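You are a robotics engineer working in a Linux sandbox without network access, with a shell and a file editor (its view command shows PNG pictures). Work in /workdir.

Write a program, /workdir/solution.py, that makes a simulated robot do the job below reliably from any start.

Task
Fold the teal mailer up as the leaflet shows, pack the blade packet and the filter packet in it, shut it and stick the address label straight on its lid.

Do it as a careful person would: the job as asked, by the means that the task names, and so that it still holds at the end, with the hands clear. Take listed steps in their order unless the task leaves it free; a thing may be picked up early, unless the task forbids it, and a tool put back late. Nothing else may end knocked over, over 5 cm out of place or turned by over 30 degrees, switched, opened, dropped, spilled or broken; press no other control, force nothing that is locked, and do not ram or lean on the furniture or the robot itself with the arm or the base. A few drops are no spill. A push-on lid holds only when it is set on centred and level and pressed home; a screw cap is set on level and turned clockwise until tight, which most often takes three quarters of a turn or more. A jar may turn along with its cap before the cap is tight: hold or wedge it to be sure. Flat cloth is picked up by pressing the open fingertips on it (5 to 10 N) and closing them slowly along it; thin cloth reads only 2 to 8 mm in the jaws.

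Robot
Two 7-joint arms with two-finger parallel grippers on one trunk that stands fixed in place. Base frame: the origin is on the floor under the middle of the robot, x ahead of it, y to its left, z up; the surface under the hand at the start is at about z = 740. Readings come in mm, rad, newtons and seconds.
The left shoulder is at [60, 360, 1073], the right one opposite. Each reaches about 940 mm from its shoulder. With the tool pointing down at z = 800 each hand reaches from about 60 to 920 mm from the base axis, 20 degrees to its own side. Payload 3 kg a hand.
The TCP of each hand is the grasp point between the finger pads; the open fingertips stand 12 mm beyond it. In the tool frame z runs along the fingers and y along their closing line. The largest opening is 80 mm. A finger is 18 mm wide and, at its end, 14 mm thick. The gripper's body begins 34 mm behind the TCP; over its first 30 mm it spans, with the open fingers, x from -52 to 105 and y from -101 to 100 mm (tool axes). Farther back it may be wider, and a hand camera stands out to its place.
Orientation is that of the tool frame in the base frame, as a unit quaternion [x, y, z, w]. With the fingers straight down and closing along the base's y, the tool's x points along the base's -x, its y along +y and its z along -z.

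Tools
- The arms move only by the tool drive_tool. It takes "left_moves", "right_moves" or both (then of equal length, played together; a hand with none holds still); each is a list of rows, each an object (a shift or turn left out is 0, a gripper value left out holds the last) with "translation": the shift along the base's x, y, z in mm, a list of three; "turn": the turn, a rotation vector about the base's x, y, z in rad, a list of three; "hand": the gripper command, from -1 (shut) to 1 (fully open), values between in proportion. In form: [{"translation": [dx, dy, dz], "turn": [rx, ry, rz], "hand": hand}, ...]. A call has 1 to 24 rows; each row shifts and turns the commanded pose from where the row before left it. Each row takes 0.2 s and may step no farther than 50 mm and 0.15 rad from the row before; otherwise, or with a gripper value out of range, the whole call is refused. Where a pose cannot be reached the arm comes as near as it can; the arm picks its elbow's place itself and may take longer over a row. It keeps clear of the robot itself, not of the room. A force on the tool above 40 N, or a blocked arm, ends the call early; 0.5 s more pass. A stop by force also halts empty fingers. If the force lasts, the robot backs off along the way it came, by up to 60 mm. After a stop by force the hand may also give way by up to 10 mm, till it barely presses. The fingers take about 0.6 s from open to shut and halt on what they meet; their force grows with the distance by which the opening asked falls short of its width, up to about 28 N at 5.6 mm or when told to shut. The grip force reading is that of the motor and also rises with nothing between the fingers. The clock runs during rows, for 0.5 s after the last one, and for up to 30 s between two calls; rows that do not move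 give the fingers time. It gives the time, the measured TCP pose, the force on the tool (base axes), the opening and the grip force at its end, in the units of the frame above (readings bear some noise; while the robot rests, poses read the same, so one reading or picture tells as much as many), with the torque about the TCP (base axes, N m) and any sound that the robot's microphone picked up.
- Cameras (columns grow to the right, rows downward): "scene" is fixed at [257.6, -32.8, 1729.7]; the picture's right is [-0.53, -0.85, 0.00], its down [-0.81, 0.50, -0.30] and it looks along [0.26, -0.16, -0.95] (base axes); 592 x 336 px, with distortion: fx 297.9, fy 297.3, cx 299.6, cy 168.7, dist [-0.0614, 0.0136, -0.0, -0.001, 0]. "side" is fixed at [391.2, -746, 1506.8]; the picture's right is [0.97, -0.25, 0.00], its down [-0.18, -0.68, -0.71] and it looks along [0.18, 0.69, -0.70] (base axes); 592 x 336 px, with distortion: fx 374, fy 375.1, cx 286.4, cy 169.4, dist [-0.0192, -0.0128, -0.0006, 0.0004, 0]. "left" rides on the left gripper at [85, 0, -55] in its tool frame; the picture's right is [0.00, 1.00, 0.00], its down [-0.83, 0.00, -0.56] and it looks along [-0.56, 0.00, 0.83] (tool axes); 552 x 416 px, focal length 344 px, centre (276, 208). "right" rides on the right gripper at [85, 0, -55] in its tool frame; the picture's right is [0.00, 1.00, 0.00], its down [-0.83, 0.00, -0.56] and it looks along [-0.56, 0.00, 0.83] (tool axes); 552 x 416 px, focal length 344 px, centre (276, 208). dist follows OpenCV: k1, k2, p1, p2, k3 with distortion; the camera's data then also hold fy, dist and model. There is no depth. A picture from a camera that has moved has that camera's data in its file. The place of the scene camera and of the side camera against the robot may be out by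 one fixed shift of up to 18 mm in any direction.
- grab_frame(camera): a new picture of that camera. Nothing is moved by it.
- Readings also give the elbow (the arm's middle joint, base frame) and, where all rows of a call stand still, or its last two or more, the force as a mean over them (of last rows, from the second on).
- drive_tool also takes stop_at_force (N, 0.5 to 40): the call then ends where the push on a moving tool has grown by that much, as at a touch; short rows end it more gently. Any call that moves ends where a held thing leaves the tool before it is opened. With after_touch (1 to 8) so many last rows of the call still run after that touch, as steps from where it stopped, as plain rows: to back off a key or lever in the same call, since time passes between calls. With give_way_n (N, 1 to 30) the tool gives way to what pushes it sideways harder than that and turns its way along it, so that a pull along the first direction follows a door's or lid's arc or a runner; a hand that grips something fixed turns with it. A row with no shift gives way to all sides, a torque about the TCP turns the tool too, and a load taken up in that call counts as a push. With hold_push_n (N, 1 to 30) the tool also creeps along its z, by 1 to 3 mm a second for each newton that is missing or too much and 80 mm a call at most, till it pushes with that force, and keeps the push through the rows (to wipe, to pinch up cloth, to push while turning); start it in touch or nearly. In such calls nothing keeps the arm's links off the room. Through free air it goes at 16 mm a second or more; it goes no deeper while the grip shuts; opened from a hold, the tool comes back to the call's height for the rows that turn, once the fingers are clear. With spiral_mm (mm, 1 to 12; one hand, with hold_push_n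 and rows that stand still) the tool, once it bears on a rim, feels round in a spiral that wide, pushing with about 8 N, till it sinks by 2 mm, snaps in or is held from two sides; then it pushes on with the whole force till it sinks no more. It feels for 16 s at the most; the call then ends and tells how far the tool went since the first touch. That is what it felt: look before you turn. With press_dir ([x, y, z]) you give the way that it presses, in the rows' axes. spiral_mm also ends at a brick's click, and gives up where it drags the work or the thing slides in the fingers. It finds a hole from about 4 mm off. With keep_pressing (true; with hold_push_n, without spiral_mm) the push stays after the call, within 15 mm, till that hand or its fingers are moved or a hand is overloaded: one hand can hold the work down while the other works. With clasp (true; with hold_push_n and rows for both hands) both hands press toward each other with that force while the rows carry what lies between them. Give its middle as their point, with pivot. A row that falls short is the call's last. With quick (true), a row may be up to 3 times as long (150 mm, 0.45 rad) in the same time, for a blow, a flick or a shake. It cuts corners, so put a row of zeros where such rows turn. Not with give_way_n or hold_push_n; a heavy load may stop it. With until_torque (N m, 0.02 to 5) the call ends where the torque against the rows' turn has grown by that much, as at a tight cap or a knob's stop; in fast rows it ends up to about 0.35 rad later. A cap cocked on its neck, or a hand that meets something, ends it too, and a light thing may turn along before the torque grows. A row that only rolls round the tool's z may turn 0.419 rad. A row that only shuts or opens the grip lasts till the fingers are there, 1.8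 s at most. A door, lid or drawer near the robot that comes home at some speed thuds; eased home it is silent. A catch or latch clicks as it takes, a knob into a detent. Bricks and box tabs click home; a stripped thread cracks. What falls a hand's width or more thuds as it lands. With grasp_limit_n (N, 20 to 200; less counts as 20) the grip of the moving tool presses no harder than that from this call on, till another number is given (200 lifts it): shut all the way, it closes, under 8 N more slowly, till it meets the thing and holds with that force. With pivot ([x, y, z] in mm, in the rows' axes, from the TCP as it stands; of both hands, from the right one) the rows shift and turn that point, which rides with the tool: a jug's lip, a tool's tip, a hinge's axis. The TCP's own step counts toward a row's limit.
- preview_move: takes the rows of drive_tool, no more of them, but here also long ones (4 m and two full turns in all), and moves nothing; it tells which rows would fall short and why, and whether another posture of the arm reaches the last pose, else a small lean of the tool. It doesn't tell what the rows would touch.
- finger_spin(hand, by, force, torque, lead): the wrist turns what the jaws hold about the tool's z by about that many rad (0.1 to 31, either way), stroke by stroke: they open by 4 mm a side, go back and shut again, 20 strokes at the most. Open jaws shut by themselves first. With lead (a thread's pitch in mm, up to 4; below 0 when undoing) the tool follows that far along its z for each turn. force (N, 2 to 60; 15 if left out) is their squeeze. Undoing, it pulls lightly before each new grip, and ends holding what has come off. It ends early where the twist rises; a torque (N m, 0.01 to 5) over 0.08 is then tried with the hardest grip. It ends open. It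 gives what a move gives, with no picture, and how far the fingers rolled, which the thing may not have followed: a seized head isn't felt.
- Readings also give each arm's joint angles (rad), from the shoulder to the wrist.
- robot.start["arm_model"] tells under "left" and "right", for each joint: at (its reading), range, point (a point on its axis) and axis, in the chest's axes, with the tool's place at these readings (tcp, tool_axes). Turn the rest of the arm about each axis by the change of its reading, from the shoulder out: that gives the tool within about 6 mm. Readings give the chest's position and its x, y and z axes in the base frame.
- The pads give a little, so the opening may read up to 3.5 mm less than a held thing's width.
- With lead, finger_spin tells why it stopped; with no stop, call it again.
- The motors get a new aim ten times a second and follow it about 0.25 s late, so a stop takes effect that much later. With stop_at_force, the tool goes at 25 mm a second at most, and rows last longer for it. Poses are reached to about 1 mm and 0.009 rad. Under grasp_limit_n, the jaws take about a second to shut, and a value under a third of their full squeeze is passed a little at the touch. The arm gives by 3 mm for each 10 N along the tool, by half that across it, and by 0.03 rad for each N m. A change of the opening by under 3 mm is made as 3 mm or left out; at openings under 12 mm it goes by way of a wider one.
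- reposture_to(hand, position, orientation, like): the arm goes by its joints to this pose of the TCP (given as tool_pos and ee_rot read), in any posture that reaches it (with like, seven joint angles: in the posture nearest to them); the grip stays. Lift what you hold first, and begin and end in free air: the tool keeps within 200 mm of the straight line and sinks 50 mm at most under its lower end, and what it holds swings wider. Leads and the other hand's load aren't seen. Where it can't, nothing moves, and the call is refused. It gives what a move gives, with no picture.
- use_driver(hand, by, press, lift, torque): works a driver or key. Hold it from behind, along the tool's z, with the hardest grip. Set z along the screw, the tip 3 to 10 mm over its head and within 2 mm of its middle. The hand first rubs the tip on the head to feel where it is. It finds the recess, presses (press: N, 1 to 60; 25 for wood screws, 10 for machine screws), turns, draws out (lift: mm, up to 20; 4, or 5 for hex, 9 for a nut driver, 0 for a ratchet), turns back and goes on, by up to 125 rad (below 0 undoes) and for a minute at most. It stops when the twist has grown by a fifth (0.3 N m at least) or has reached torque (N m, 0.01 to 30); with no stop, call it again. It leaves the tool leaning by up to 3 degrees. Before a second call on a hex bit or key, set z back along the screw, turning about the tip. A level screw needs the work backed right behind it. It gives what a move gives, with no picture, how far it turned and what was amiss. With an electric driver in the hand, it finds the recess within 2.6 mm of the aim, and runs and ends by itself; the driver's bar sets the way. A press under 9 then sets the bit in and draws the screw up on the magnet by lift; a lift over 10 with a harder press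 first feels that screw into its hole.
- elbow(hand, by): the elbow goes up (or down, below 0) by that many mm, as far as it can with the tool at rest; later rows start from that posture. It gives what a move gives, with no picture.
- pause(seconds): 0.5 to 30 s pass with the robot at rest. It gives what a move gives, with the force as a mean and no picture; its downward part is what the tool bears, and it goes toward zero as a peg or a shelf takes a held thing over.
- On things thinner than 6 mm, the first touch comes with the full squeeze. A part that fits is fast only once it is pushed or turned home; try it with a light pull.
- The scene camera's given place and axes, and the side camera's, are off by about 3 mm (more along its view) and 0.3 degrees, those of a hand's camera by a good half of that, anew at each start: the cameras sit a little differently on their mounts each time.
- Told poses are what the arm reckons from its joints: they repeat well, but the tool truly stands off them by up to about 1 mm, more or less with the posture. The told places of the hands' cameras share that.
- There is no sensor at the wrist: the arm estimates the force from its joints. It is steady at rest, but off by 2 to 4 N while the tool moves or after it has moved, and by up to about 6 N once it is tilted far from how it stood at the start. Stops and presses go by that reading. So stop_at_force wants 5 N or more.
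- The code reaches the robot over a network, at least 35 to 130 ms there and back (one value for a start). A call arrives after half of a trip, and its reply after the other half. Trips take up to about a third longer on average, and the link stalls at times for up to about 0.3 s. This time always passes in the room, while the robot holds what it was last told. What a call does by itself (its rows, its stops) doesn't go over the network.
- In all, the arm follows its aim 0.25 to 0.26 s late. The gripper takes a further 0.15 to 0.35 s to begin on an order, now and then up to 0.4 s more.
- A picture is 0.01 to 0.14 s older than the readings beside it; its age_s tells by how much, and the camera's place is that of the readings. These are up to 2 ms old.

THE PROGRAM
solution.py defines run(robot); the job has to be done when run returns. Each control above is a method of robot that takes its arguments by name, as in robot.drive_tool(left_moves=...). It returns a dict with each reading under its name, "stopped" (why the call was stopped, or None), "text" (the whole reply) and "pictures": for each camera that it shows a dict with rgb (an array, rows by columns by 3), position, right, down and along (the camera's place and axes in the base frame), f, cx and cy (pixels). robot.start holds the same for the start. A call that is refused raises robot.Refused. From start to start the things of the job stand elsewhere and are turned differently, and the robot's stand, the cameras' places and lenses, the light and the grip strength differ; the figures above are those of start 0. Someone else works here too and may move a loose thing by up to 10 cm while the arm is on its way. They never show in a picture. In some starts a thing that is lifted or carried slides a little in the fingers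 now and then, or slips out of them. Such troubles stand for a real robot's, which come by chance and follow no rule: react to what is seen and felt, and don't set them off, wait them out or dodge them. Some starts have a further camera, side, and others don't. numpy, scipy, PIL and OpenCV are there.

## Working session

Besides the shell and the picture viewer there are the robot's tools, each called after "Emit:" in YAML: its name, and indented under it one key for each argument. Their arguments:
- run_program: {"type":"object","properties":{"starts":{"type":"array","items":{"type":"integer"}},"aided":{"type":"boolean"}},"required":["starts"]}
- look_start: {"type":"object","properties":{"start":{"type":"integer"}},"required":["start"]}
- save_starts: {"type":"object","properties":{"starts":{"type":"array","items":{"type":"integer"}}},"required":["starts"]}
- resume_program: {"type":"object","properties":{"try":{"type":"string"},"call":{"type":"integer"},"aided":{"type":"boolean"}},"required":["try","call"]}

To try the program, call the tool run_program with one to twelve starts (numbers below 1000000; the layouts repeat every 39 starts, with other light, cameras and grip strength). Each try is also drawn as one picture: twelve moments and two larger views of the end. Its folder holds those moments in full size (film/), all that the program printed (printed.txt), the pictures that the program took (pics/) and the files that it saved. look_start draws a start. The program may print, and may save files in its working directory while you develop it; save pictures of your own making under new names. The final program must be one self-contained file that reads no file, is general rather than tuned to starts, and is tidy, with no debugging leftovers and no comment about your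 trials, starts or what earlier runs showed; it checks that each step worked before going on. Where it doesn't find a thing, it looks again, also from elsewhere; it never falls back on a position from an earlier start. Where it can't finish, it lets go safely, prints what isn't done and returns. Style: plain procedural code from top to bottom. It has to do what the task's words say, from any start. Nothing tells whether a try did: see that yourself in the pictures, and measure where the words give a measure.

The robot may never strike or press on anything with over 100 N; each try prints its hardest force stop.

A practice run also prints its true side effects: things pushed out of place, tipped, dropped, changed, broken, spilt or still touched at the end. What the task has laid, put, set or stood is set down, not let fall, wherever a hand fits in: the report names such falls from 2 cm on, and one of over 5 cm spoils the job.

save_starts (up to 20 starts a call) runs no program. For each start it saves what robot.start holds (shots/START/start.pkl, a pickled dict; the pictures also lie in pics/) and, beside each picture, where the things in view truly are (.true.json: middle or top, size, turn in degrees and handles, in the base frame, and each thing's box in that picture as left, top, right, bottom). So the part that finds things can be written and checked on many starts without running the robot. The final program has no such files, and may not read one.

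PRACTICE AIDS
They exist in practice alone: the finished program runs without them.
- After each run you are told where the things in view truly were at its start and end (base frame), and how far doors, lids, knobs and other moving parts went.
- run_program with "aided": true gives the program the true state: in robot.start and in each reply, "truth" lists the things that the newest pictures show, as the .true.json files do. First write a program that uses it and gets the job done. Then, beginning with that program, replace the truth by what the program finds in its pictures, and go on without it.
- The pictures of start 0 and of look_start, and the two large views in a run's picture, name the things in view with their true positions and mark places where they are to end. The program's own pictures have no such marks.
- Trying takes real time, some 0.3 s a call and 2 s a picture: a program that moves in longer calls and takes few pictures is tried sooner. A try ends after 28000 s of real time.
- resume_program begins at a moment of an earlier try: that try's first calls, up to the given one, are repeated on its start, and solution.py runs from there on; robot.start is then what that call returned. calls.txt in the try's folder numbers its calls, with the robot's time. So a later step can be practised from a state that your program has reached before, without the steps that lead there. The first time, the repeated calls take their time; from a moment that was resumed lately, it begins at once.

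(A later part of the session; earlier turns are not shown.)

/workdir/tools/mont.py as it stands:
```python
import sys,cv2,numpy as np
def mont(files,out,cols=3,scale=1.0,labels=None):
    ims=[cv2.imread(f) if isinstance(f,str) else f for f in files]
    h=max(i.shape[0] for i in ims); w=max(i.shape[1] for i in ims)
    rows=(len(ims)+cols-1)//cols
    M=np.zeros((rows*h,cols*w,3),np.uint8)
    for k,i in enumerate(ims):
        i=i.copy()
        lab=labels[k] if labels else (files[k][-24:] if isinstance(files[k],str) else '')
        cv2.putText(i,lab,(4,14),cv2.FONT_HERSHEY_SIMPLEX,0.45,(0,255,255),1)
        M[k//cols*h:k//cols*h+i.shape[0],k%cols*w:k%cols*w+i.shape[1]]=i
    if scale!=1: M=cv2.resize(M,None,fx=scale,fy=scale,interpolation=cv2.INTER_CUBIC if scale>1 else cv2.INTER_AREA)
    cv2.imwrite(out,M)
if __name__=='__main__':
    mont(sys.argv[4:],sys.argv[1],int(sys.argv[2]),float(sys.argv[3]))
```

View /workdir/out/m.png

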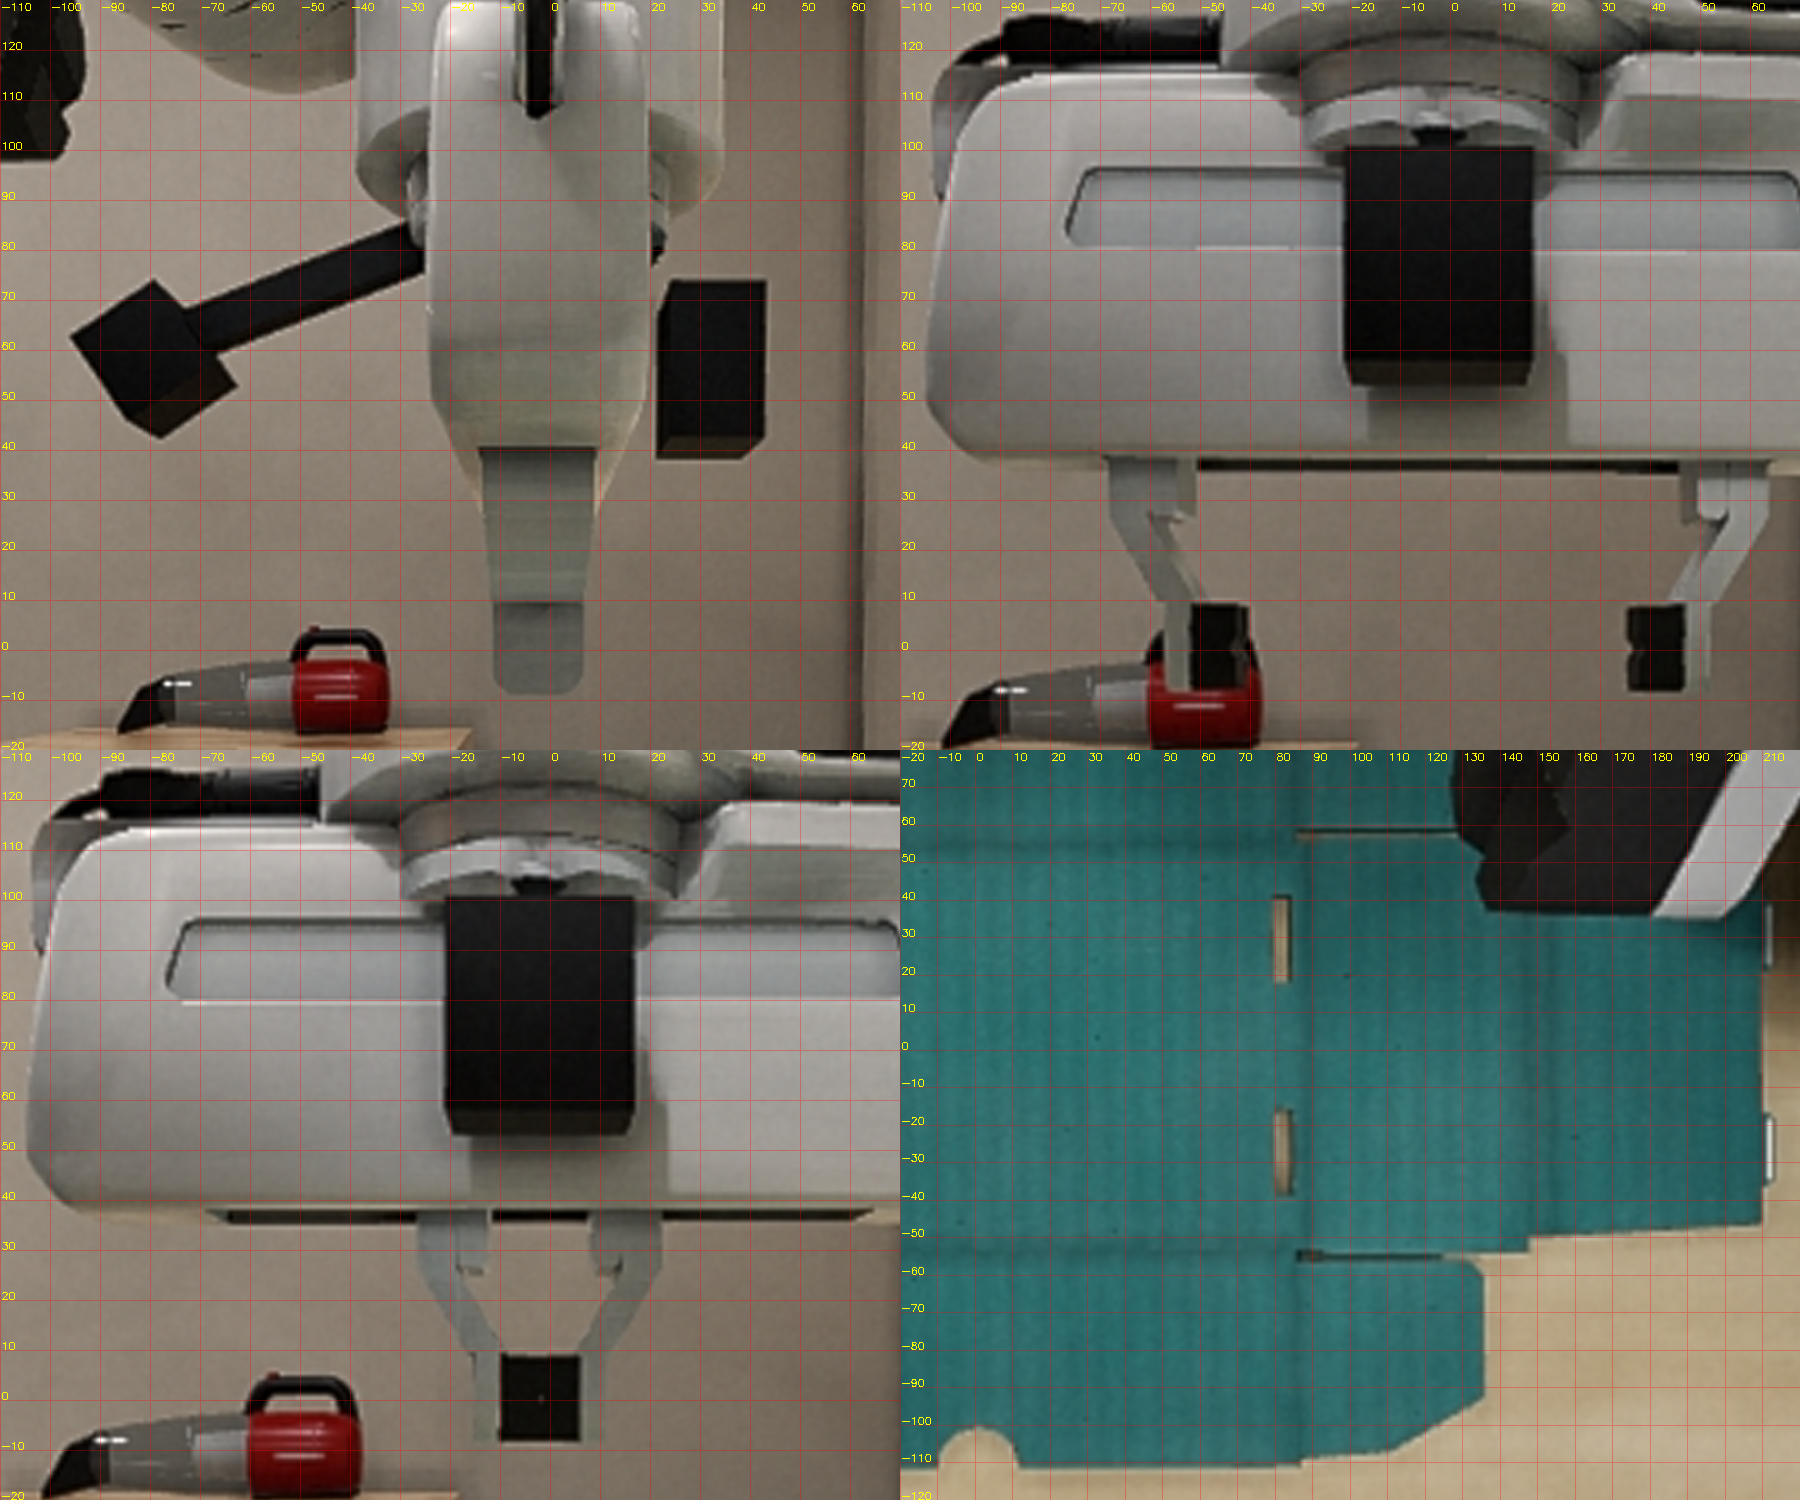

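```bash
cd /workdir; mkdir -p dev; cat > dev/lib.py <<'E'
import numpy as np, cv2, json, os
from scipy.spatial.transform import Rotation as Rot, Slerp
S={}
HANDS=('left','right')
def A(*x): return np.array(x,float)
def unit(v): v=np.array(v,float); return v/np.linalg.norm(v)
def init(robot):
    S['robot']=robot; note(robot.start); S['grip']={'left':None,'right':None}
    sync()
def note(r):
    if 'left_tool_pos' in r: S['last']=r
    if 'truth' in r: S['truth']=r['truth']
    return r
def meas(h):
    r=S['last']; return np.array(r[h+'_tool_pos'],float),Rot.from_quat(r[h+'_ee_rot'])
def sync(hs=HANDS):
    for h in hs: S[h]=meas(h)
def force(h): return np.array(S['last'][h+'_ft_force'])
def T(name):
    for t in S['truth']:
        if t['name']==name or t['name']=='teal mailer '+name: return t
def angles():
    return ' '.join('%s=%.0f'%(''.join(w[0] for w in t['name'].split()[2:]) if t['name']!='teal mailer lid' else 'lid',t['now']) for t in sorted(S['truth'],key=lambda t:t['name']) if 'now' in t and 'mailer' in t['name'])
def set_frame(c,yaw):
    S['c']=A(c[0],c[1],740); S['Rm']=Rot.from_euler('z',yaw,degrees=True)
def W(p): return S['c']+S['Rm'].apply(p)
def M(p): return S['Rm'].inv().apply(np.array(p)-S['c'])
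def ori(z,x):
    "tool orientation in the mailer frame from approach z and rough x"
    z=unit(z); x=np.array(x,float); x=unit(x-z*(x@z))
    return Rot.from_matrix(np.c_[x,np.cross(z,x),z])
def pose(p,R,tip=(0,0,0)):
    "base-frame TCP pose that puts the tool point tip at mailer point p"
    Rw=S['Rm']*R
    return W(p)-Rw.apply(tip),Rw
def rows_for(h,wps,ns):
    p,R=S[h]; rows=[]
    for w,n in zip(wps,ns):
        if w is None: rows+=[{} for _ in range(n)]; continue
        dp=(w[0]-p)/n; dv=(w[1]*R.inv()).as_rotvec()/n
        for i in range(n):
            row={'translation':dp.tolist(),'turn':dv.tolist()}
            if len(w)>2 and w[2] is not None: row['hand']=float(np.clip(w[2]/40-1,-1,1))
            rows.append(row)
        p,R=w[0],w[1]
    return rows,(p,R)
def move(left=None,right=None,step=40,turn=0.13,hold=0,quiet=False,**kw):
    plan={h:(w if isinstance(w,list) else [w]) for h,w in(('left',left),('right',right)) if w is not None}
    m=max(len(w) for w in plan.values()); ns=[1]*m
    for h,wps in plan.items():
        wps+=[None]*(m-len(wps)); p,R=S[h]
        for i,w in enumerate(wps):
            if w is None: continue
            ns[i]=max(ns[i],int(np.ceil(np.linalg.norm(w[0]-p)/step)),int(np.ceil((w[1]*R.inv()).magnitude()/turn))); p,R=w[0],w[1]
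    rows={};end={}
    for h in plan: rows[h],end[h]=rows_for(h,plan[h],ns); rows[h]+=[{}]*hold
    N=sum(ns)+hold
    for k in range(0,N,24):
        r=note(S['robot'].drive_tool(**{h+'_moves':rows[h][k:k+24] for h in plan},**kw))
        if r['stopped']: break
    if r['stopped']: sync(plan); print('  STOP',r['stopped'])
    else:
        for h in plan: S[h]=end[h]
    for h in plan:
        e=meas(h)[0]-S[h][0]; a=(meas(h)[1]*S[h][1].inv()).magnitude()
        if np.linalg.norm(e)>4 or a>0.04: print('  SHORT',h,np.round(S['Rm'].inv().apply(e),1),round(a,3),extra(r))
    if 'sound' in r['text']: print('  ',extra(r))
    return r
def extra(r):
    return [l for l in r['text'].split('\n') if not l.startswith(('time:','left_','right_','chest ','left joints allow','right joints allow'))]
def show(tag='',hs=HANDS):
    s=tag
    for h in hs:
        p,R=meas(h); s+=' | %s tip%s F%s g%.1f'%(h[0],np.round(M(p+R.apply([0,0,12])),1).tolist(),np.round(S['Rm'].inv().apply(force(h)),1).tolist(),S['last'][h+'_finger_gap'])
    m=T('teal mailer')
    if m: s+=' | box%s y%s t%s'%(np.round(M(m['centre'])).astype(int).tolist(),m['yaw'],m['tilt'])
    print(s,'|',angles())
def pic(c):
    return note(S['robot'].grab_frame(camera=c))
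def pause(t=0.5): return note(S['robot'].pause(seconds=t))
def lean(deg,az):
    "approach vector of a tool whose body leans deg towards azimuth az"
    d,a=np.radians(deg),np.radians(az); return A(-np.sin(d)*np.cos(a),-np.sin(d)*np.sin(a),-np.cos(d))
TIP=A(0,0,12)
E
cat > tools/mk <<'E'
#!/bin/bash
cat /workdir/dev/lib.py "$@" > /workdir/solution.py; python3 -m py_compile /workdir/solution.py
E
chmod +x tools/mk
cat > dev/e1.py <<'E'
def run(robot):
    init(robot); set_frame([595,-122.3],-90.4)
    Rh=ori(lean(25,20),[0,-1,0]); Rf=ori([0,0,-1],[0,-1,0])
    Rh=ori(lean(30,0),[1,0,0])
    move(right=(*pose([55,10,100],Rh,TIP),0),left=(*pose([-60,-125,100],Rf,TIP),0))
    pic('side');pic('scene');show('above')
    move(right=pose([55,10,20],Rh,TIP),left=pose([-60,-125,12],Rf,TIP))
    show('near')
    r=move(left=pose([-60,-125,-10],Rf,TIP),stop_at_force=6,step=3); show('touch'); print(extra(r))
    pause(); show('touch')
    r=move(right=pose([55,10,-10],Rh,TIP),stop_at_force=10,step=3); show('touch'); print(extra(r))
    pause(); show('touch')
    for i in range(3):
        p,R=S['left']; move(left=(p+[0,0,0.7],R),hold=2); show('up',['left'])
    for i in range(3):
        p,R=S['right']; move(right=(p+[0,0,-1],R),hold=2); show('down',['right'])
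    pic('left');pic('side')
E
tools/mk dev/e1.py
```

```text
(no output)
```

Emit:
run_program:
  starts: [31]
  aided: true

```text
start 31: the program ran to its end; ended at 18 s after 16 calls; force stops 1, the hardest at 40 N; side effects: spares box is still touched; picture: runs/005_start31/film.png
truly, at the start (base frame, mm): teal mailer middle [595.0, -122.0, 741.0], turned -90.0 degrees; blade packet middle [574.0, 214.0, 748.0], turned 47.0 degrees; teal mailer inside top [599.0, -122.0, 743.0], turned -90.0 degrees; filter packet middle [721.0, 181.0, 748.0], turned -72.0 degrees; address label middle [614.0, -404.0, 815.0], turned -94.0 degrees; teal mailer right front ear middle [514.0, -231.0, 741.0], turned to -0.0 degrees (shut 90.0, open 0.0); teal mailer right outer wall middle [595.0, -240.0, 741.0], turned to -0.0 degrees (shut 90.0, open 0.0); teal mailer right wall top middle [596.0, -272.0, 741.0], turned to 0.0 degrees (shut 90.0, open 0.0); teal mailer right inner wall middle [596.0, -304.0, 741.0], turned to 0.0 degrees (shut 90.0, open 0.0); teal mailer left inner wall middle [594.0, 59.0, 741.0], turned to 0.0 degrees (shut 90.0, open 0.0); teal mailer front wall middle [512.0, -123.0, 741.0], turned to 0.0 degrees (shut 90.0, open 0.0); teal mailer left wall top middle [594.0, 28.0, 741.0], turned to 0.0 degrees (shut 90.0, open 0.0); label feeder middle [659.0, -407.0, 777.0], turned -94.0 degrees; teal mailer left front ear middle [512.0, -14.0, 741.0], turned to -0.0 degrees (shut 90.0, open 0.0); teal mailer right back ear middle [677.0, -230.0, 741.0], turned to 0.0 degrees (shut 90.0, open 0.0); teal mailer left outer wall middle [594.0, -5.0, 741.0], turned to -0.0 degrees (shut 90.0, open 0.0)
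truly, at the end (base frame, mm): teal mailer middle [595.0, -122.0, 741.0], turned -90.0 degrees; blade packet middle [574.0, 214.0, 748.0], turned 47.0 degrees; teal mailer inside top [599.0, -122.0, 743.0], turned -90.0 degrees; filter packet middle [721.0, 181.0, 748.0], turned -72.0 degrees; address label middle [614.0, -404.0, 815.0], turned -94.0 degrees; teal mailer right outer wall middle [596.0, -240.0, 741.0], turned to 0.0 degrees (shut 90.0, open 0.0); teal mailer left front ear middle [513.0, -14.0, 742.0], turned to -0.0 degrees (shut 90.0, open 0.0); teal mailer front wall middle [512.0, -123.0, 742.0], turned to 0.0 degrees (shut 90.0, open 0.0); teal mailer right back ear middle [677.0, -230.0, 741.0], turned to 0.0 degrees (shut 90.0, open 0.0); teal mailer right wall top middle [596.0, -272.0, 742.0], turned to -0.0 degrees (shut 90.0, open 0.0); teal mailer back wall middle [678.0, -122.0, 741.0], turned to 0.0 degrees (shut 90.0, open 0.0); teal mailer right front ear middle [514.0, -231.0, 742.0], turned to 0.0 degrees (shut 90.0, open 0.0); teal mailer right inner wall middle [596.0, -304.0, 742.0], turned to -0.0 degrees (shut 90.0, open 0.0); teal mailer left outer wall middle [594.0, -5.0, 741.0], turned to -0.0 degrees (shut 90.0, open 0.0); teal mailer left wall top middle [594.0, 28.0, 742.0], turned to -0.0 degrees (shut 90.0, open 0.0); teal mailer right lid wing middle [761.0, -219.0, 741.0], turned to 0.0 degrees (shut 90.0, open 0.0)
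truly, parts that move: teal mailer right front ear turns from 90 (shut) to 0 (open) degrees: -0 at the start, -0 to -0 on the way, 0 at the end; teal mailer right outer wall turns from 90 (shut) to 0 (open) degrees: -0 at the start, -0 to -0 on the way, 0 at the end; teal mailer right wall top turns from 90 (shut) to 0 (open) degrees: 0 at the start, 0 to 0 on the way, -0 at the end; teal mailer right inner wall turns from 90 (shut) to 0 (open) degrees: 0 at the start, 0 to 0 on the way, -0 at the end; teal mailer left inner wall turns from 90 (shut) to 0 (open) degrees: 0 at the start, 0 to 0 on the way, 0 at the end; teal mailer front wall turns from 90 (shut) to 0 (open) degrees: 0 at the start, 0 to 0 on the way, 0 at the end; teal mailer left wall top turns from 90 (shut) to 0 (open) degrees: 0 at the start, 0 to 0 on the way, -0 at the end; teal mailer left front ear turns from 90 (shut) to 0 (open) degrees: -0 at the start, -0 to -0 on the way, -0 at the end
rbe=0 rfe=-0 riw=0 rlw=0 row=-0 rwt=0
  STOP stopped in row 6 (left hand): the force on the tool passed its limit at 40 N (the readings are from after the stop); the commanded pose is now the measured one
touch | l tip[-59.8, -124.6, 0.6] F[-1.4, 1.7, 1.2] g10.1 | r tip[55.1, 10.0, 20.5] F[-1.8, 0.5, -0.5] g0.0 | box[0, 0, 1] y-90.0 t0 | bw=-0 fw=0 lfe=-0 low=-0 lwt=0 rbe=0 rfe=-0 riw=0 rlw=0 row=-0 rwt=0
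['stops so far: 1, the hardest at 40 N', 'stopped in row 6 (left hand): the force on the tool passed its limit at 40 N (the readings are from after the stop); the commanded pose is now the measured one']
touch | l tip[-59.7, -124.9, 0.3] F[-1.5, 1.2, -0.1] g0.0 | r tip[55.1, 10.0, 20.5] F[-2.0, 0.4, -0.5] g0.0 | box[0, 0, 1] y-90.0 t0 | bw=-0 fw=0 lfe=-0 low=-0 lwt=0 rbe=0 rfe=-0 riw=0 rlw=0 row=-0 rwt=0
  STOP stopped in row 7 (right hand): the force on the tool changed by as much as was asked; the commanded pose now lies on the row's line, as far along as the tool got
touch | l tip[-59.7, -124.9, 0.4] F[-1.7, 0.1, 0.0] g0.0 | r tip[55.3, 10.5, 7.5] F[-1.4, -0.3, -0.8] g0.0 | box[0, 0, 1] y-90.0 t0 | bw=0 fw=0 lfe=-0 low=0 lwt=-0 rbe=0 rfe=0 riw=-0 rlw=0 row=0 rwt=-0
['stops so far: 1, the hardest at 40 N', "stopped in row 7 (right hand): the force on the tool changed by as much as was asked; the commanded pose now lies on the row's line, as far along as the tool got"]
touch | l tip[-59.7, -124.9, 0.3] F[-1.6, 0.2, -0.1] g0.0 | r tip[55.1, 10.4, 7.5] F[-1.6, -0.3, -0.6] g0.0 | box[0, 0, 1] y-90.0 t0 | bw=0 fw=0 lfe=-0 low=0 lwt=-0 rbe=0 rfe=0 riw=-0 rlw=0 row=0 rwt=-0
up | l tip[-59.9, -125.0, 1.4] F[-0.8, -0.1, 0.0] g0.0 | box[0, 0, 1] y-90.0 t0 | bw=0 fw=0 lfe=-0 low=0 lwt=-0 rbe=0 rfe=0 riw=-0 rlw=0 row=0 rwt=-0
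up | l tip[-59.9, -125.0, 1.4] F[-0.8, -0.1, 0.0] g0.0 | box[0, 0, 1] y-90.0 t0 | bw=0 fw=0 lfe=-0 low=-0 lwt=-0 rbe=0 rfe=0 riw=-0 rlw=0 row=0 rwt=-0
up | l tip[-59.8, -124.9, 2.5] F[-0.6, -0.4, -1.0] g0.0 | box[0, 0, 1] y-90.0 t0 | bw=0 fw=0 lfe=-0 low=-0 lwt=-0 rbe=0 rfe=0 riw=-0 rlw=0 row=0 rwt=-0
down | r tip[55.0, 10.4, 7.4] F[-2.0, -1.1, 1.5] g0.0 | box[0, 0, 1] y-90.0 t0 | bw=0 fw=0 lfe=-0 low=-0 lwt=-0 rbe=0 rfe=0 riw=-0 rlw=0 row=0 rwt=-0
down | r tip[55.0, 10.4, 7.4] F[-2.2, -2.0, 3.9] g0.0 | box[0, 0, 1] y-90.0 t0 | bw=0 fw=0 lfe=-0 low=-0 lwt=-0 rbe=0 rfe=0 riw=-0 rlw=0 row=0 rwt=-0
down | r tip[55.0, 10.4, 7.3] F[-2.0, -2.8, 6.5] g0.0 | box[0, 0, 1] y-90.0 t0 | bw=0 fw=0 lfe=-0 low=-0 lwt=-0 rbe=0 rfe=0 riw=-0 rlw=0 row=0 rwt=-0
```

```bash
cd /workdir; head -4 runs/005_start31/printed.txt; cat runs/005_start31/calls.txt | head -8; python3 tools/mont.py out/m.png 2 1.3 $(ls runs/005_start31/pics/*.png | tail -2)
```

```text
above | l tip[-59.8, -125.6, 99.0] F[-2.0, 0.8, 0.4] g0.0 | r tip[55.4, 9.7, 100.3] F[-0.3, 0.1, -1.0] g0.0 | box[0, 0, 1] y-90.0 t0 | bw=-0 fw=0 lfe=-0 low=-0 lwt=0 rbe=0 rfe=-0 riw=0 rlw=0 row=-0 rwt=0
near | l tip[-59.4, -125.1, 12.1] F[-1.2, -0.5, 1.4] g0.0 | r tip[55.3, 10.2, 20.5] F[-2.0, 0.3, -0.5] g0.0 | box[0, 0, 1] y-90.0 t0 | bw=-0 fw=0 lfe=-0 low=-0 lwt=0 rbe=0 rfe=-0 riw=0 rlw=0 row=-0 rwt=0
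  STOP stopped in row 6 (left hand): the force on the tool passed its limit at 40 N (the readings are from after the stop); the commanded pose is now the measured one
touch | l tip[-59.8, -124.6, 0.6] F[-1.4, 1.7, 1.2] g10.1 | r tip[55.1, 10.0, 20.5] F[-1.8, 0.5, -0.5] g0.0 | box[0, 0, 1] y-90.0 t0 | bw=-0 fw=0 lfe=-0 low=-0 lwt=0 rbe=0 rfe=-0 riw=0 rlw=0 row=-0 rwt=0
1 3.4 s drive_tool
2 3.5 s grab_frame
3 3.6 s grab_frame
4 4.8 s drive_tool
5 6.5 s drive_tool
6 7.5 s pause
7 9.6 s drive_tool
8 10.7 s pause
```

View /workdir/out/m.png

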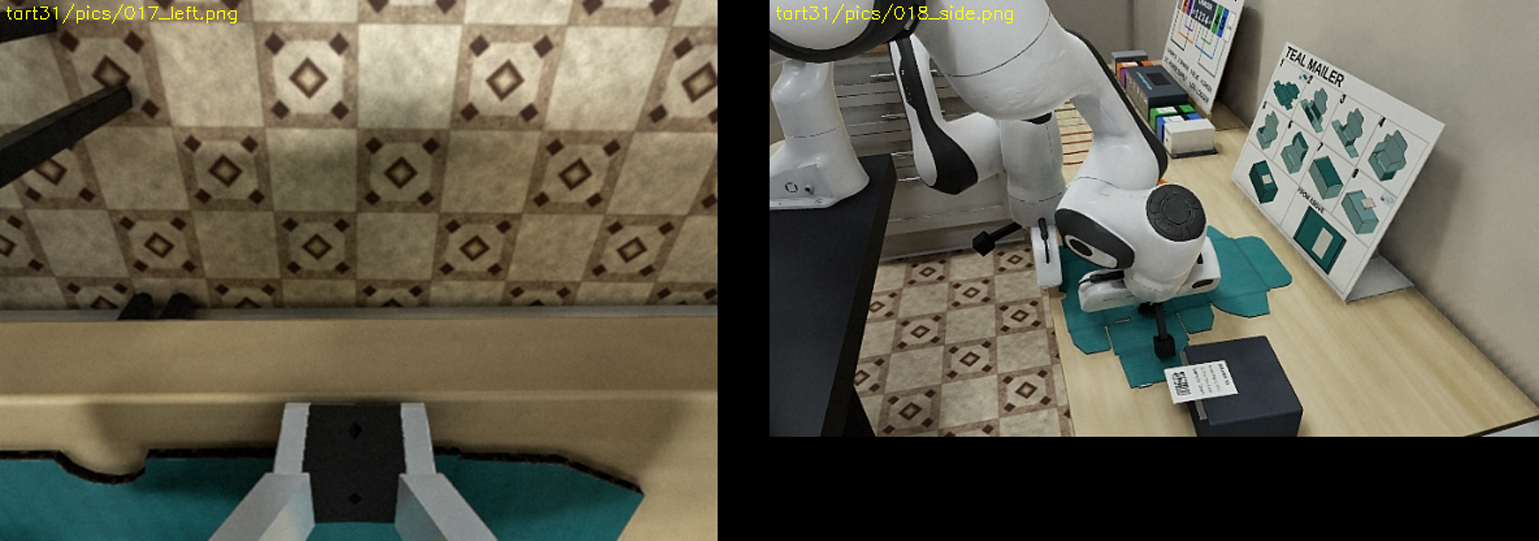

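```bash
cd /workdir; cat > dev/e1.py <<'E'
def run(robot):
    init(robot); set_frame([595,-122.3],-90.4)
    Rf=ori([0,0,-1],[0,-1,0])
    Rh=ori(lean(30,20),[1,0,0])
    move(right=(*pose([60,25,100],Rh,TIP),0),left=(*pose([-50,-125,100],Rf,TIP),0))
    pic('side');pic('scene')
    move(right=pose([60,25,14],Rh,TIP),left=pose([-50,-124,6],Rf,TIP))
    move(right=pose([60,25,4],Rh,TIP),left=pose([-50,-124,1],Rf,TIP),step=2,hold=2)
    show('near')
    E=A(0,9,0)
    def at(th,r):
        t=np.radians(th); return pose(A(-50,-54-r*np.cos(t),1+r*np.sin(t))-E,Rf,TIP)
    move(left=at(0,56),step=1,hold=2); show('push')
    for th,r in((5,56),(10,56),(20,55.5),(30,55),(45,54),(60,50),(75,46),(88,44)):
        move(left=at(th,r),step=2); show('th%d'%th,['left'])
    pic('left');pic('side')
    def P(v,z): return pose(A(-50,v,z)-E,Rf,TIP)
    move(left=P(-100,45),step=5); show('back',['left'])
    pause(5); show('wait',['left'])
    pic('left')
E
tools/mk dev/e1.py
```

```text
(no output)
```

Emit:
run_program:
  starts: [31]
  aided: true

```text
start 31: the program ran to its end; ended at 31 s after 19 calls; force stops 0; side effects: spares box is still touched; picture: runs/006_start31/film.png
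truly, at the start (base frame, mm): teal mailer middle [595.0, -122.0, 741.0], turned -90.0 degrees; blade packet middle [574.0, 214.0, 748.0], turned 47.0 degrees; teal mailer inside top [599.0, -122.0, 743.0], turned -90.0 degrees; filter packet middle [721.0, 181.0, 748.0], turned -72.0 degrees; address label middle [614.0, -404.0, 815.0], turned -94.0 degrees; teal mailer right front ear middle [514.0, -231.0, 741.0], turned to -0.0 degrees (shut 90.0, open 0.0); teal mailer right outer wall middle [595.0, -240.0, 741.0], turned to -0.0 degrees (shut 90.0, open 0.0); teal mailer right wall top middle [596.0, -272.0, 741.0], turned to 0.0 degrees (shut 90.0, open 0.0); teal mailer right inner wall middle [596.0, -304.0, 741.0], turned to 0.0 degrees (shut 90.0, open 0.0); teal mailer left inner wall middle [594.0, 59.0, 741.0], turned to 0.0 degrees (shut 90.0, open 0.0); teal mailer front wall middle [512.0, -123.0, 741.0], turned to 0.0 degrees (shut 90.0, open 0.0); teal mailer left wall top middle [594.0, 28.0, 741.0], turned to 0.0 degrees (shut 90.0, open 0.0); label feeder middle [659.0, -407.0, 777.0], turned -94.0 degrees; teal mailer left front ear middle [512.0, -14.0, 741.0], turned to -0.0 degrees (shut 90.0, open 0.0); teal mailer right back ear middle [677.0, -230.0, 741.0], turned to 0.0 degrees (shut 90.0, open 0.0); teal mailer left outer wall middle [594.0, -5.0, 741.0], turned to -0.0 degrees (shut 90.0, open 0.0)
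truly, at the end (base frame, mm): teal mailer middle [596.0, -122.0, 741.0], turned -90.0 degrees; blade packet middle [574.0, 214.0, 748.0], turned 47.0 degrees; teal mailer inside top [600.0, -122.0, 743.0], turned -90.0 degrees; filter packet middle [721.0, 181.0, 748.0], turned -72.0 degrees; address label middle [614.0, -404.0, 815.0], turned -94.0 degrees; teal mailer right outer wall middle [596.0, -239.0, 741.0], turned to 0.0 degrees (shut 90.0, open 0.0); teal mailer right back ear middle [678.0, -231.0, 741.0], turned to 0.0 degrees (shut 90.0, open 0.0); teal mailer front wall middle [514.0, -122.0, 742.0], turned to 0.4 degrees (shut 90.0, open 0.0); teal mailer left front ear middle [515.0, -13.0, 742.0], turned to 0.0 degrees (shut 90.0, open 0.0); teal mailer back wall middle [679.0, -122.0, 741.0], turned to 0.0 degrees (shut 90.0, open 0.0); teal mailer right wall top middle [596.0, -272.0, 742.0], turned to -0.0 degrees (shut 90.0, open 0.0); teal mailer right front ear middle [514.0, -230.0, 742.0], turned to 0.0 degrees (shut 90.0, open 0.0); teal mailer right inner wall middle [596.0, -303.0, 742.0], turned to -0.0 degrees (shut 90.0, open 0.0); teal mailer left outer wall middle [597.0, -4.0, 742.0], turned to -0.0 degrees (shut 90.0, open 0.0); teal mailer right lid wing middle [761.0, -221.0, 741.0], turned to 0.0 degrees (shut 90.0, open 0.0); teal mailer lid middle [761.0, -122.0, 742.0], turned to -0.0 degrees (shut 90.0, open 0.0)
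truly, parts that move: teal mailer right front ear turns from 90 (shut) to 0 (open) degrees: -0 at the start, -0 to -0 on the way, 0 at the end; teal mailer right outer wall turns from 90 (shut) to 0 (open) degrees: -0 at the start, -0 to -0 on the way, 0 at the end; teal mailer right wall top turns from 90 (shut) to 0 (open) degrees: 0 at the start, 0 to 0 on the way, -0 at the end; teal mailer right inner wall turns from 90 (shut) to 0 (open) degrees: 0 at the start, 0 to 0 on the way, -0 at the end; teal mailer left inner wall turns from 90 (shut) to 0 (open) degrees: 0 at the start, 0 to 0 on the way, 0 at the end; teal mailer front wall turns from 90 (shut) to 0 (open) degrees: 0 at the start, 0 to 0.4 on the way, 0.4 at the end; teal mailer left wall top turns from 90 (shut) to 0 (open) degrees: 0 at the start, 0 to 0 on the way, -0 at the end; teal mailer left front ear turns from 90 (shut) to 0 (open) degrees: -0 at the start, -0 to -0 on the way, 0 at the end
  SHORT right [-0.4  0.1  4.1] 0.002 []
near | l tip[-50.0, -124.7, 0.9] F[-0.2, 0.4, 1.9] g0.0 | r tip[59.6, 25.1, 8.1] F[-0.8, -3.8, 8.9] g0.0 | box[0, 0, 1] y-90.0 t0 | bw=0 fw=-0 lfe=-0 low=-0 lid=-0 rbe=0 rfe=0 riw=-0 rlw=0 row=0 rwt=-0
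push | l tip[-49.6, -119.9, 1.1] F[-1.8, -2.2, 1.5] g0.0 | r tip[59.6, 25.7, 8.0] F[-0.8, -1.9, 8.3] g0.0 | box[0, 1, 1] y-90.0 t0 | bw=0 fw=-0 lfe=0 low=0 lid=-0 rbe=0 rfe=0 riw=-0 rlw=0 row=0 rwt=-0
th5 | l tip[-49.6, -119.4, 5.1] F[-0.5, -1.3, -0.4] g0.0 | box[0, 1, 1] y-90.0 t0 | bw=0 fw=0 lfe=0 low=0 lid=-0 rbe=0 rfe=0 riw=-0 rlw=0 row=0 rwt=-0
th10 | l tip[-49.8, -118.2, 10.1] F[0.0, -0.2, -0.5] g0.0 | box[0, 1, 1] y-90.0 t0 | bw=0 fw=0 lfe=0 low=0 lid=-0 rbe=0 rfe=0 riw=-0 rlw=0 row=0 rwt=-0
th20 | l tip[-49.6, -115.7, 19.9] F[-0.1, -0.0, -0.6] g0.0 | box[0, 1, 1] y-90.0 t0 | bw=0 fw=0 lfe=0 low=0 lid=-0 rbe=0 rfe=0 riw=-0 rlw=0 row=0 rwt=-0
th30 | l tip[-49.7, -110.6, 27.9] F[-1.5, 0.1, 0.7] g0.0 | box[0, 1, 1] y-90.0 t0 | bw=0 fw=0 lfe=0 low=0 lid=-0 rbe=0 rfe=0 riw=-0 rlw=0 row=0 rwt=-0
th45 | l tip[-49.1, -102.0, 38.4] F[-1.7, 0.1, -0.6] g0.0 | box[0, 1, 1] y-90.0 t0 | bw=0 fw=0 lfe=0 low=0 lwt=-0 rbe=0 rfe=0 riw=-0 rlw=0 row=0 rwt=-0
th60 | l tip[-49.7, -88.3, 42.9] F[-0.6, -0.4, -0.9] g0.0 | box[0, 1, 1] y-90.0 t0 | bw=0 fw=0 lfe=0 low=0 lwt=-0 rbe=0 rfe=0 riw=-0 rlw=0 row=0 rwt=-0
th75 | l tip[-49.6, -75.5, 44.2] F[-1.5, -1.2, 0.4] g0.0 | box[0, 1, 1] y-90.0 t0 | bw=0 fw=0 lfe=0 low=0 lwt=-0 rbe=0 rfe=0 riw=-0 rlw=0 row=0 rwt=-0
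th88 | l tip[-49.8, -65.5, 43.9] F[-1.8, 0.2, 0.8] g0.0 | box[0, 1, 1] y-90.0 t0 | bw=0 fw=0 lfe=0 low=0 lwt=-0 rbe=0 rfe=0 riw=-0 rlw=0 row=0 rwt=-0
back | l tip[-49.0, -108.8, 44.4] F[-1.1, 1.0, -1.0] g0.0 | box[0, 1, 1] y-90.0 t0 | bw=0 fw=0 lfe=0 low=0 lid=-0 rbe=0 rfe=0 riw=-0 rlw=0 row=0 rwt=-0
wait | l tip[-49.1, -108.8, 44.1] F[-1.2, 1.0, -0.9] g0.0 | box[0, 1, 1] y-90.0 t0 | bw=0 fw=0 lfe=0 low=-0 lid=-0 rbe=0 rfe=0 riw=-0 rlw=0 row=0 rwt=-0
```

```bash
cd /workdir; python3 - <<'E'
s=open('dev/lib.py').read()
s=s.replace("if 'now' in t and 'mailer' in t['name'])","if 'now' in t and 'mailer' in t['name'] and abs(t['now'])>0.6)")
open('dev/lib.py','w').write(s)
E
cat > dev/e1.py <<'E'
def run(robot):
    init(robot); set_frame([595,-122.3],-90.4)
    Rf=ori([0,0,-1],[0,-1,0])
    Rh=ori(lean(25,70),[0,1,0])
    Rh=ori(lean(30,45),[1,0,0])
    u=-25
    move(right=(*pose([u,40,100],Rh,TIP),0),left=(*pose([u,-125,100],Rf,TIP),0))
    pic('side');pic('scene')
    move(right=pose([u,40,18],Rh,TIP),left=pose([u,-124,6],Rf,TIP))
    move(right=pose([u,40,3],Rh,TIP),left=pose([u,-124,1],Rf,TIP),step=2,hold=2)
    show('near')
    E=A(0,9,0)
    def at(th,r):
        t=np.radians(th); return pose(A(u,-54-r*np.cos(t),1+r*np.sin(t))-E,Rf,TIP)
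    move(left=at(0,55),step=1,hold=2); show('push')
    for th,r in((5,55),(10,55),(20,55),(30,55),(45,54),(60,50),(75,46),(88,44)):
        move(left=at(th,r),step=2); show('th%d'%th,['left'])
    pic('left');pic('side')
    def P(v,z): return pose(A(u,v,z)-E,Rf,TIP)
    move(left=P(-100,45),step=5); show('back',['left'])
    pause(5); show('wait',['left'])
    pic('left')
E
tools/mk dev/e1.py
```

```text
(no output)
```

Emit:
run_program:
  starts: [31]
  aided: true

```text
start 31: the program ran to its end; ended at 32 s after 19 calls; force stops 0; side effects: spares box is still touched; picture: runs/007_start31/film.png
truly, at the start (base frame, mm): teal mailer middle [595.0, -122.0, 741.0], turned -90.0 degrees; blade packet middle [574.0, 214.0, 748.0], turned 47.0 degrees; teal mailer inside top [599.0, -122.0, 743.0], turned -90.0 degrees; filter packet middle [721.0, 181.0, 748.0], turned -72.0 degrees; address label middle [614.0, -404.0, 815.0], turned -94.0 degrees; teal mailer right front ear middle [514.0, -231.0, 741.0], turned to -0.0 degrees (shut 90.0, open 0.0); teal mailer right outer wall middle [595.0, -240.0, 741.0], turned to -0.0 degrees (shut 90.0, open 0.0); teal mailer right wall top middle [596.0, -272.0, 741.0], turned to 0.0 degrees (shut 90.0, open 0.0); teal mailer right inner wall middle [596.0, -304.0, 741.0], turned to 0.0 degrees (shut 90.0, open 0.0); teal mailer left inner wall middle [594.0, 59.0, 741.0], turned to 0.0 degrees (shut 90.0, open 0.0); teal mailer front wall middle [512.0, -123.0, 741.0], turned to 0.0 degrees (shut 90.0, open 0.0); teal mailer left wall top middle [594.0, 28.0, 741.0], turned to 0.0 degrees (shut 90.0, open 0.0); label feeder middle [659.0, -407.0, 777.0], turned -94.0 degrees;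 teal mailer left front ear middle [512.0, -14.0, 741.0], turned to -0.0 degrees (shut 90.0, open 0.0); teal mailer right back ear middle [677.0, -230.0, 741.0], turned to 0.0 degrees (shut 90.0, open 0.0); teal mailer left outer wall middle [594.0, -5.0, 741.0], turned to -0.0 degrees (shut 90.0, open 0.0)
truly, at the end (base frame, mm): teal mailer middle [605.0, -123.0, 741.0], turned -90.0 degrees; blade packet middle [574.0, 214.0, 748.0], turned 47.0 degrees; teal mailer inside top [609.0, -123.0, 743.0], turned -90.0 degrees; filter packet middle [721.0, 181.0, 748.0], turned -72.0 degrees; address label middle [614.0, -404.0, 815.0], turned -94.0 degrees; teal mailer back wall middle [688.0, -123.0, 741.0], turned to 0.0 degrees (shut 90.0, open 0.0); teal mailer front wall middle [523.0, -123.0, 749.0], turned to 14.6 degrees (shut 90.0, open 0.0); teal mailer left back ear middle [686.0, -14.0, 742.0], turned to 0.1 degrees (shut 90.0, open 0.0); teal mailer left outer wall middle [605.0, -5.0, 742.0], turned to 0.5 degrees (shut 90.0, open 0.0); teal mailer left front ear middle [524.0, -14.0, 748.0], turned to 0.0 degrees (shut 90.0, open 0.0); teal mailer lid middle [769.0, -123.0, 742.0], turned to 0.1 degrees (shut 90.0, open 0.0); teal mailer left wall top middle [605.0, 27.0, 742.0], turned to -0.0 degrees (shut 90.0, open 0.0); teal mailer right back ear middle [687.0, -231.0, 742.0], turned to 0.1 degrees (shut 90.0, open 0.0); teal mailer right outer wall middle [605.0, -240.0, 742.0], turned to 0.4 degrees (shut 90.0, open 0.0); teal mailer left lid wing middle [770.0, -25.0, 742.0], turned to 0.0 degrees (shut 90.0, open 0.0); teal mailer right front ear middle [524.0, -232.0, 748.0], turned to -0.0 degrees (shut 90.0, open 0.0)
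truly, parts that move: teal mailer right front ear turns from 90 (shut) to 0 (open) degrees: -0 at the start, -0 to -0 on the way, -0 at the end; teal mailer right outer wall turns from 90 (shut) to 0 (open) degrees: -0 at the start, -0 to 1.2 on the way, 0.4 at the end; teal mailer right wall top turns from 90 (shut) to 0 (open) degrees: 0 at the start, 0 to 0 on the way, 0 at the end; teal mailer right inner wall turns from 90 (shut) to 0 (open) degrees: 0 at the start, 0 to 0 on the way, 0 at the end; teal mailer left inner wall turns from 90 (shut) to 0 (open) degrees: 0 at the start, 0 to 0 on the way, 0 at the end; teal mailer front wall turns from 90 (shut) to 0 (open) degrees: 0 at the start, -0.1 to 14.7 on the way, 14.6 at the end; teal mailer left wall top turns from 90 (shut) to 0 (open) degrees: 0 at the start, 0 to 0 on the way, -0 at the end; teal mailer left front ear turns from 90 (shut) to 0 (open) degrees: -0 at the start, -0 to -0 on the way, 0 at the end
  SHORT right [-0.1  0.7  5.4] 0.007 []
near | l tip[-24.9, -124.7, 1.2] F[-0.4, 0.5, 2.7] g0.0 | r tip[-25.0, 40.8, 8.4] F[0.6, -3.8, 12.4] g0.0 | box[0, 0, 1] y-90.0 t0 | 
push | l tip[-24.7, -119.1, 1.2] F[0.4, -3.2, 0.3] g0.0 | r tip[-25.0, 42.0, 8.4] F[-1.0, -1.4, 10.3] g0.0 | box[0, 2, 2] y-90.0 t0 | 
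th5 | l tip[-25.1, -118.8, 4.8] F[-0.4, -2.5, -0.7] g0.0 | box[0, 2, 3] y-90.0 t1 | bw=1
th10 | l tip[-24.6, -118.4, 10.9] F[-2.2, -1.7, -0.8] g0.0 | box[0, 2, 4] y-90.0 t3 | bw=3 fw=1
th20 | l tip[-24.6, -116.8, 19.1] F[-1.6, -5.6, -1.0] g0.0 | box[0, 3, 6] y-90.0 t5 | bw=5 fw=2
th30 | l tip[-23.9, -114.3, 27.5] F[-1.5, -9.3, 0.5] g0.0 | box[0, 5, 8] y-90.0 t7 | bw=7 fw=4 low=1 row=1
  SHORT left [ 1.2 -6.2 -0.7] 0.007 []
th45 | l tip[-23.8, -107.4, 38.5] F[-1.2, -16.5, 2.0] g0.0 | box[1, 9, 10] y-90.0 t9 | bw=9 fw=12 low=1 row=1
th60 | l tip[-25.0, -87.8, 43.9] F[-0.9, 0.3, -0.6] g0.0 | box[1, 10, 1] y-90.0 t0 | fw=15
  SHORT left [ 0.1 -5.6 -0.9] 0.003 []
th75 | l tip[-24.9, -80.5, 44.5] F[-0.6, 1.0, 0.8] g0.0 | box[1, 10, 1] y-90.0 t0 | fw=15
  SHORT left [  0.1 -15.9  -0.6] 0.003 []
th88 | l tip[-24.9, -80.5, 44.4] F[-0.6, 0.9, 0.8] g0.0 | box[1, 10, 1] y-90.0 t0 | fw=15
  SHORT left [  0.9 -15.1  -0.3] 0.005 []
back | l tip[-24.1, -124.0, 44.7] F[0.4, 1.8, 0.7] g0.0 | box[1, 10, 1] y-90.0 t0 | fw=15
wait | l tip[-24.3, -123.9, 44.6] F[0.4, 2.0, 0.7] g0.0 | box[1, 10, 1] y-90.0 t0 | fw=15
```

```bash
cd /workdir; python3 - <<'E'
s=open('dev/lib.py').read()
s=s.replace("round(a,3),extra(r))","round(a,3),extra(r)) if not quiet else None")
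open('dev/lib.py','w').write(s)
E
cat > dev/e1.py <<'E'
import time
def run(robot):
    init(robot); set_frame([550,0],-90)
    t0=time.time()
    def test(Rl,Rr,tag,off=(0,0,0)):
        move(left=(*pose([-200,0,200],Rl,TIP),0),right=(*pose(A(150,0,200)+off,Rr,TIP),0),hold=1)
        move(right=pose(A(40,0,200)+off,Rr,TIP),hold=1)
        p=robot.preview_move(left_moves=[{'translation':[0,-10,0]}]*24)
        print(tag,p['text'][:400], [k for k in p if k!='truth'] if tag=='wing' else '')
        move(left=pose([30,0,200],Rl,TIP),step=10,hold=2)
        show(tag); sync()
    d=[0,0,-1]
    test(ori(d,[0,-1,0]),ori(d,[0,-1,0]),'wing')
    test(ori(d,[-1,0,0]),ori(d,[1,0,0]),'block')
    test(ori(lean(30,180),[-1,0,0]),ori(lean(30,0),[1,0,0]),'block30')
    test(ori(lean(25,180),[0,-1,0]),ori(lean(25,0),[0,-1,0]),'wing25')
    test(ori(lean(45,180),[1,0,0]),ori(lean(45,0),[-1,0,0]),'cam45')
    print(time.time()-t0)
E
tools/mk dev/e1.py
```

```text
(no output)
```

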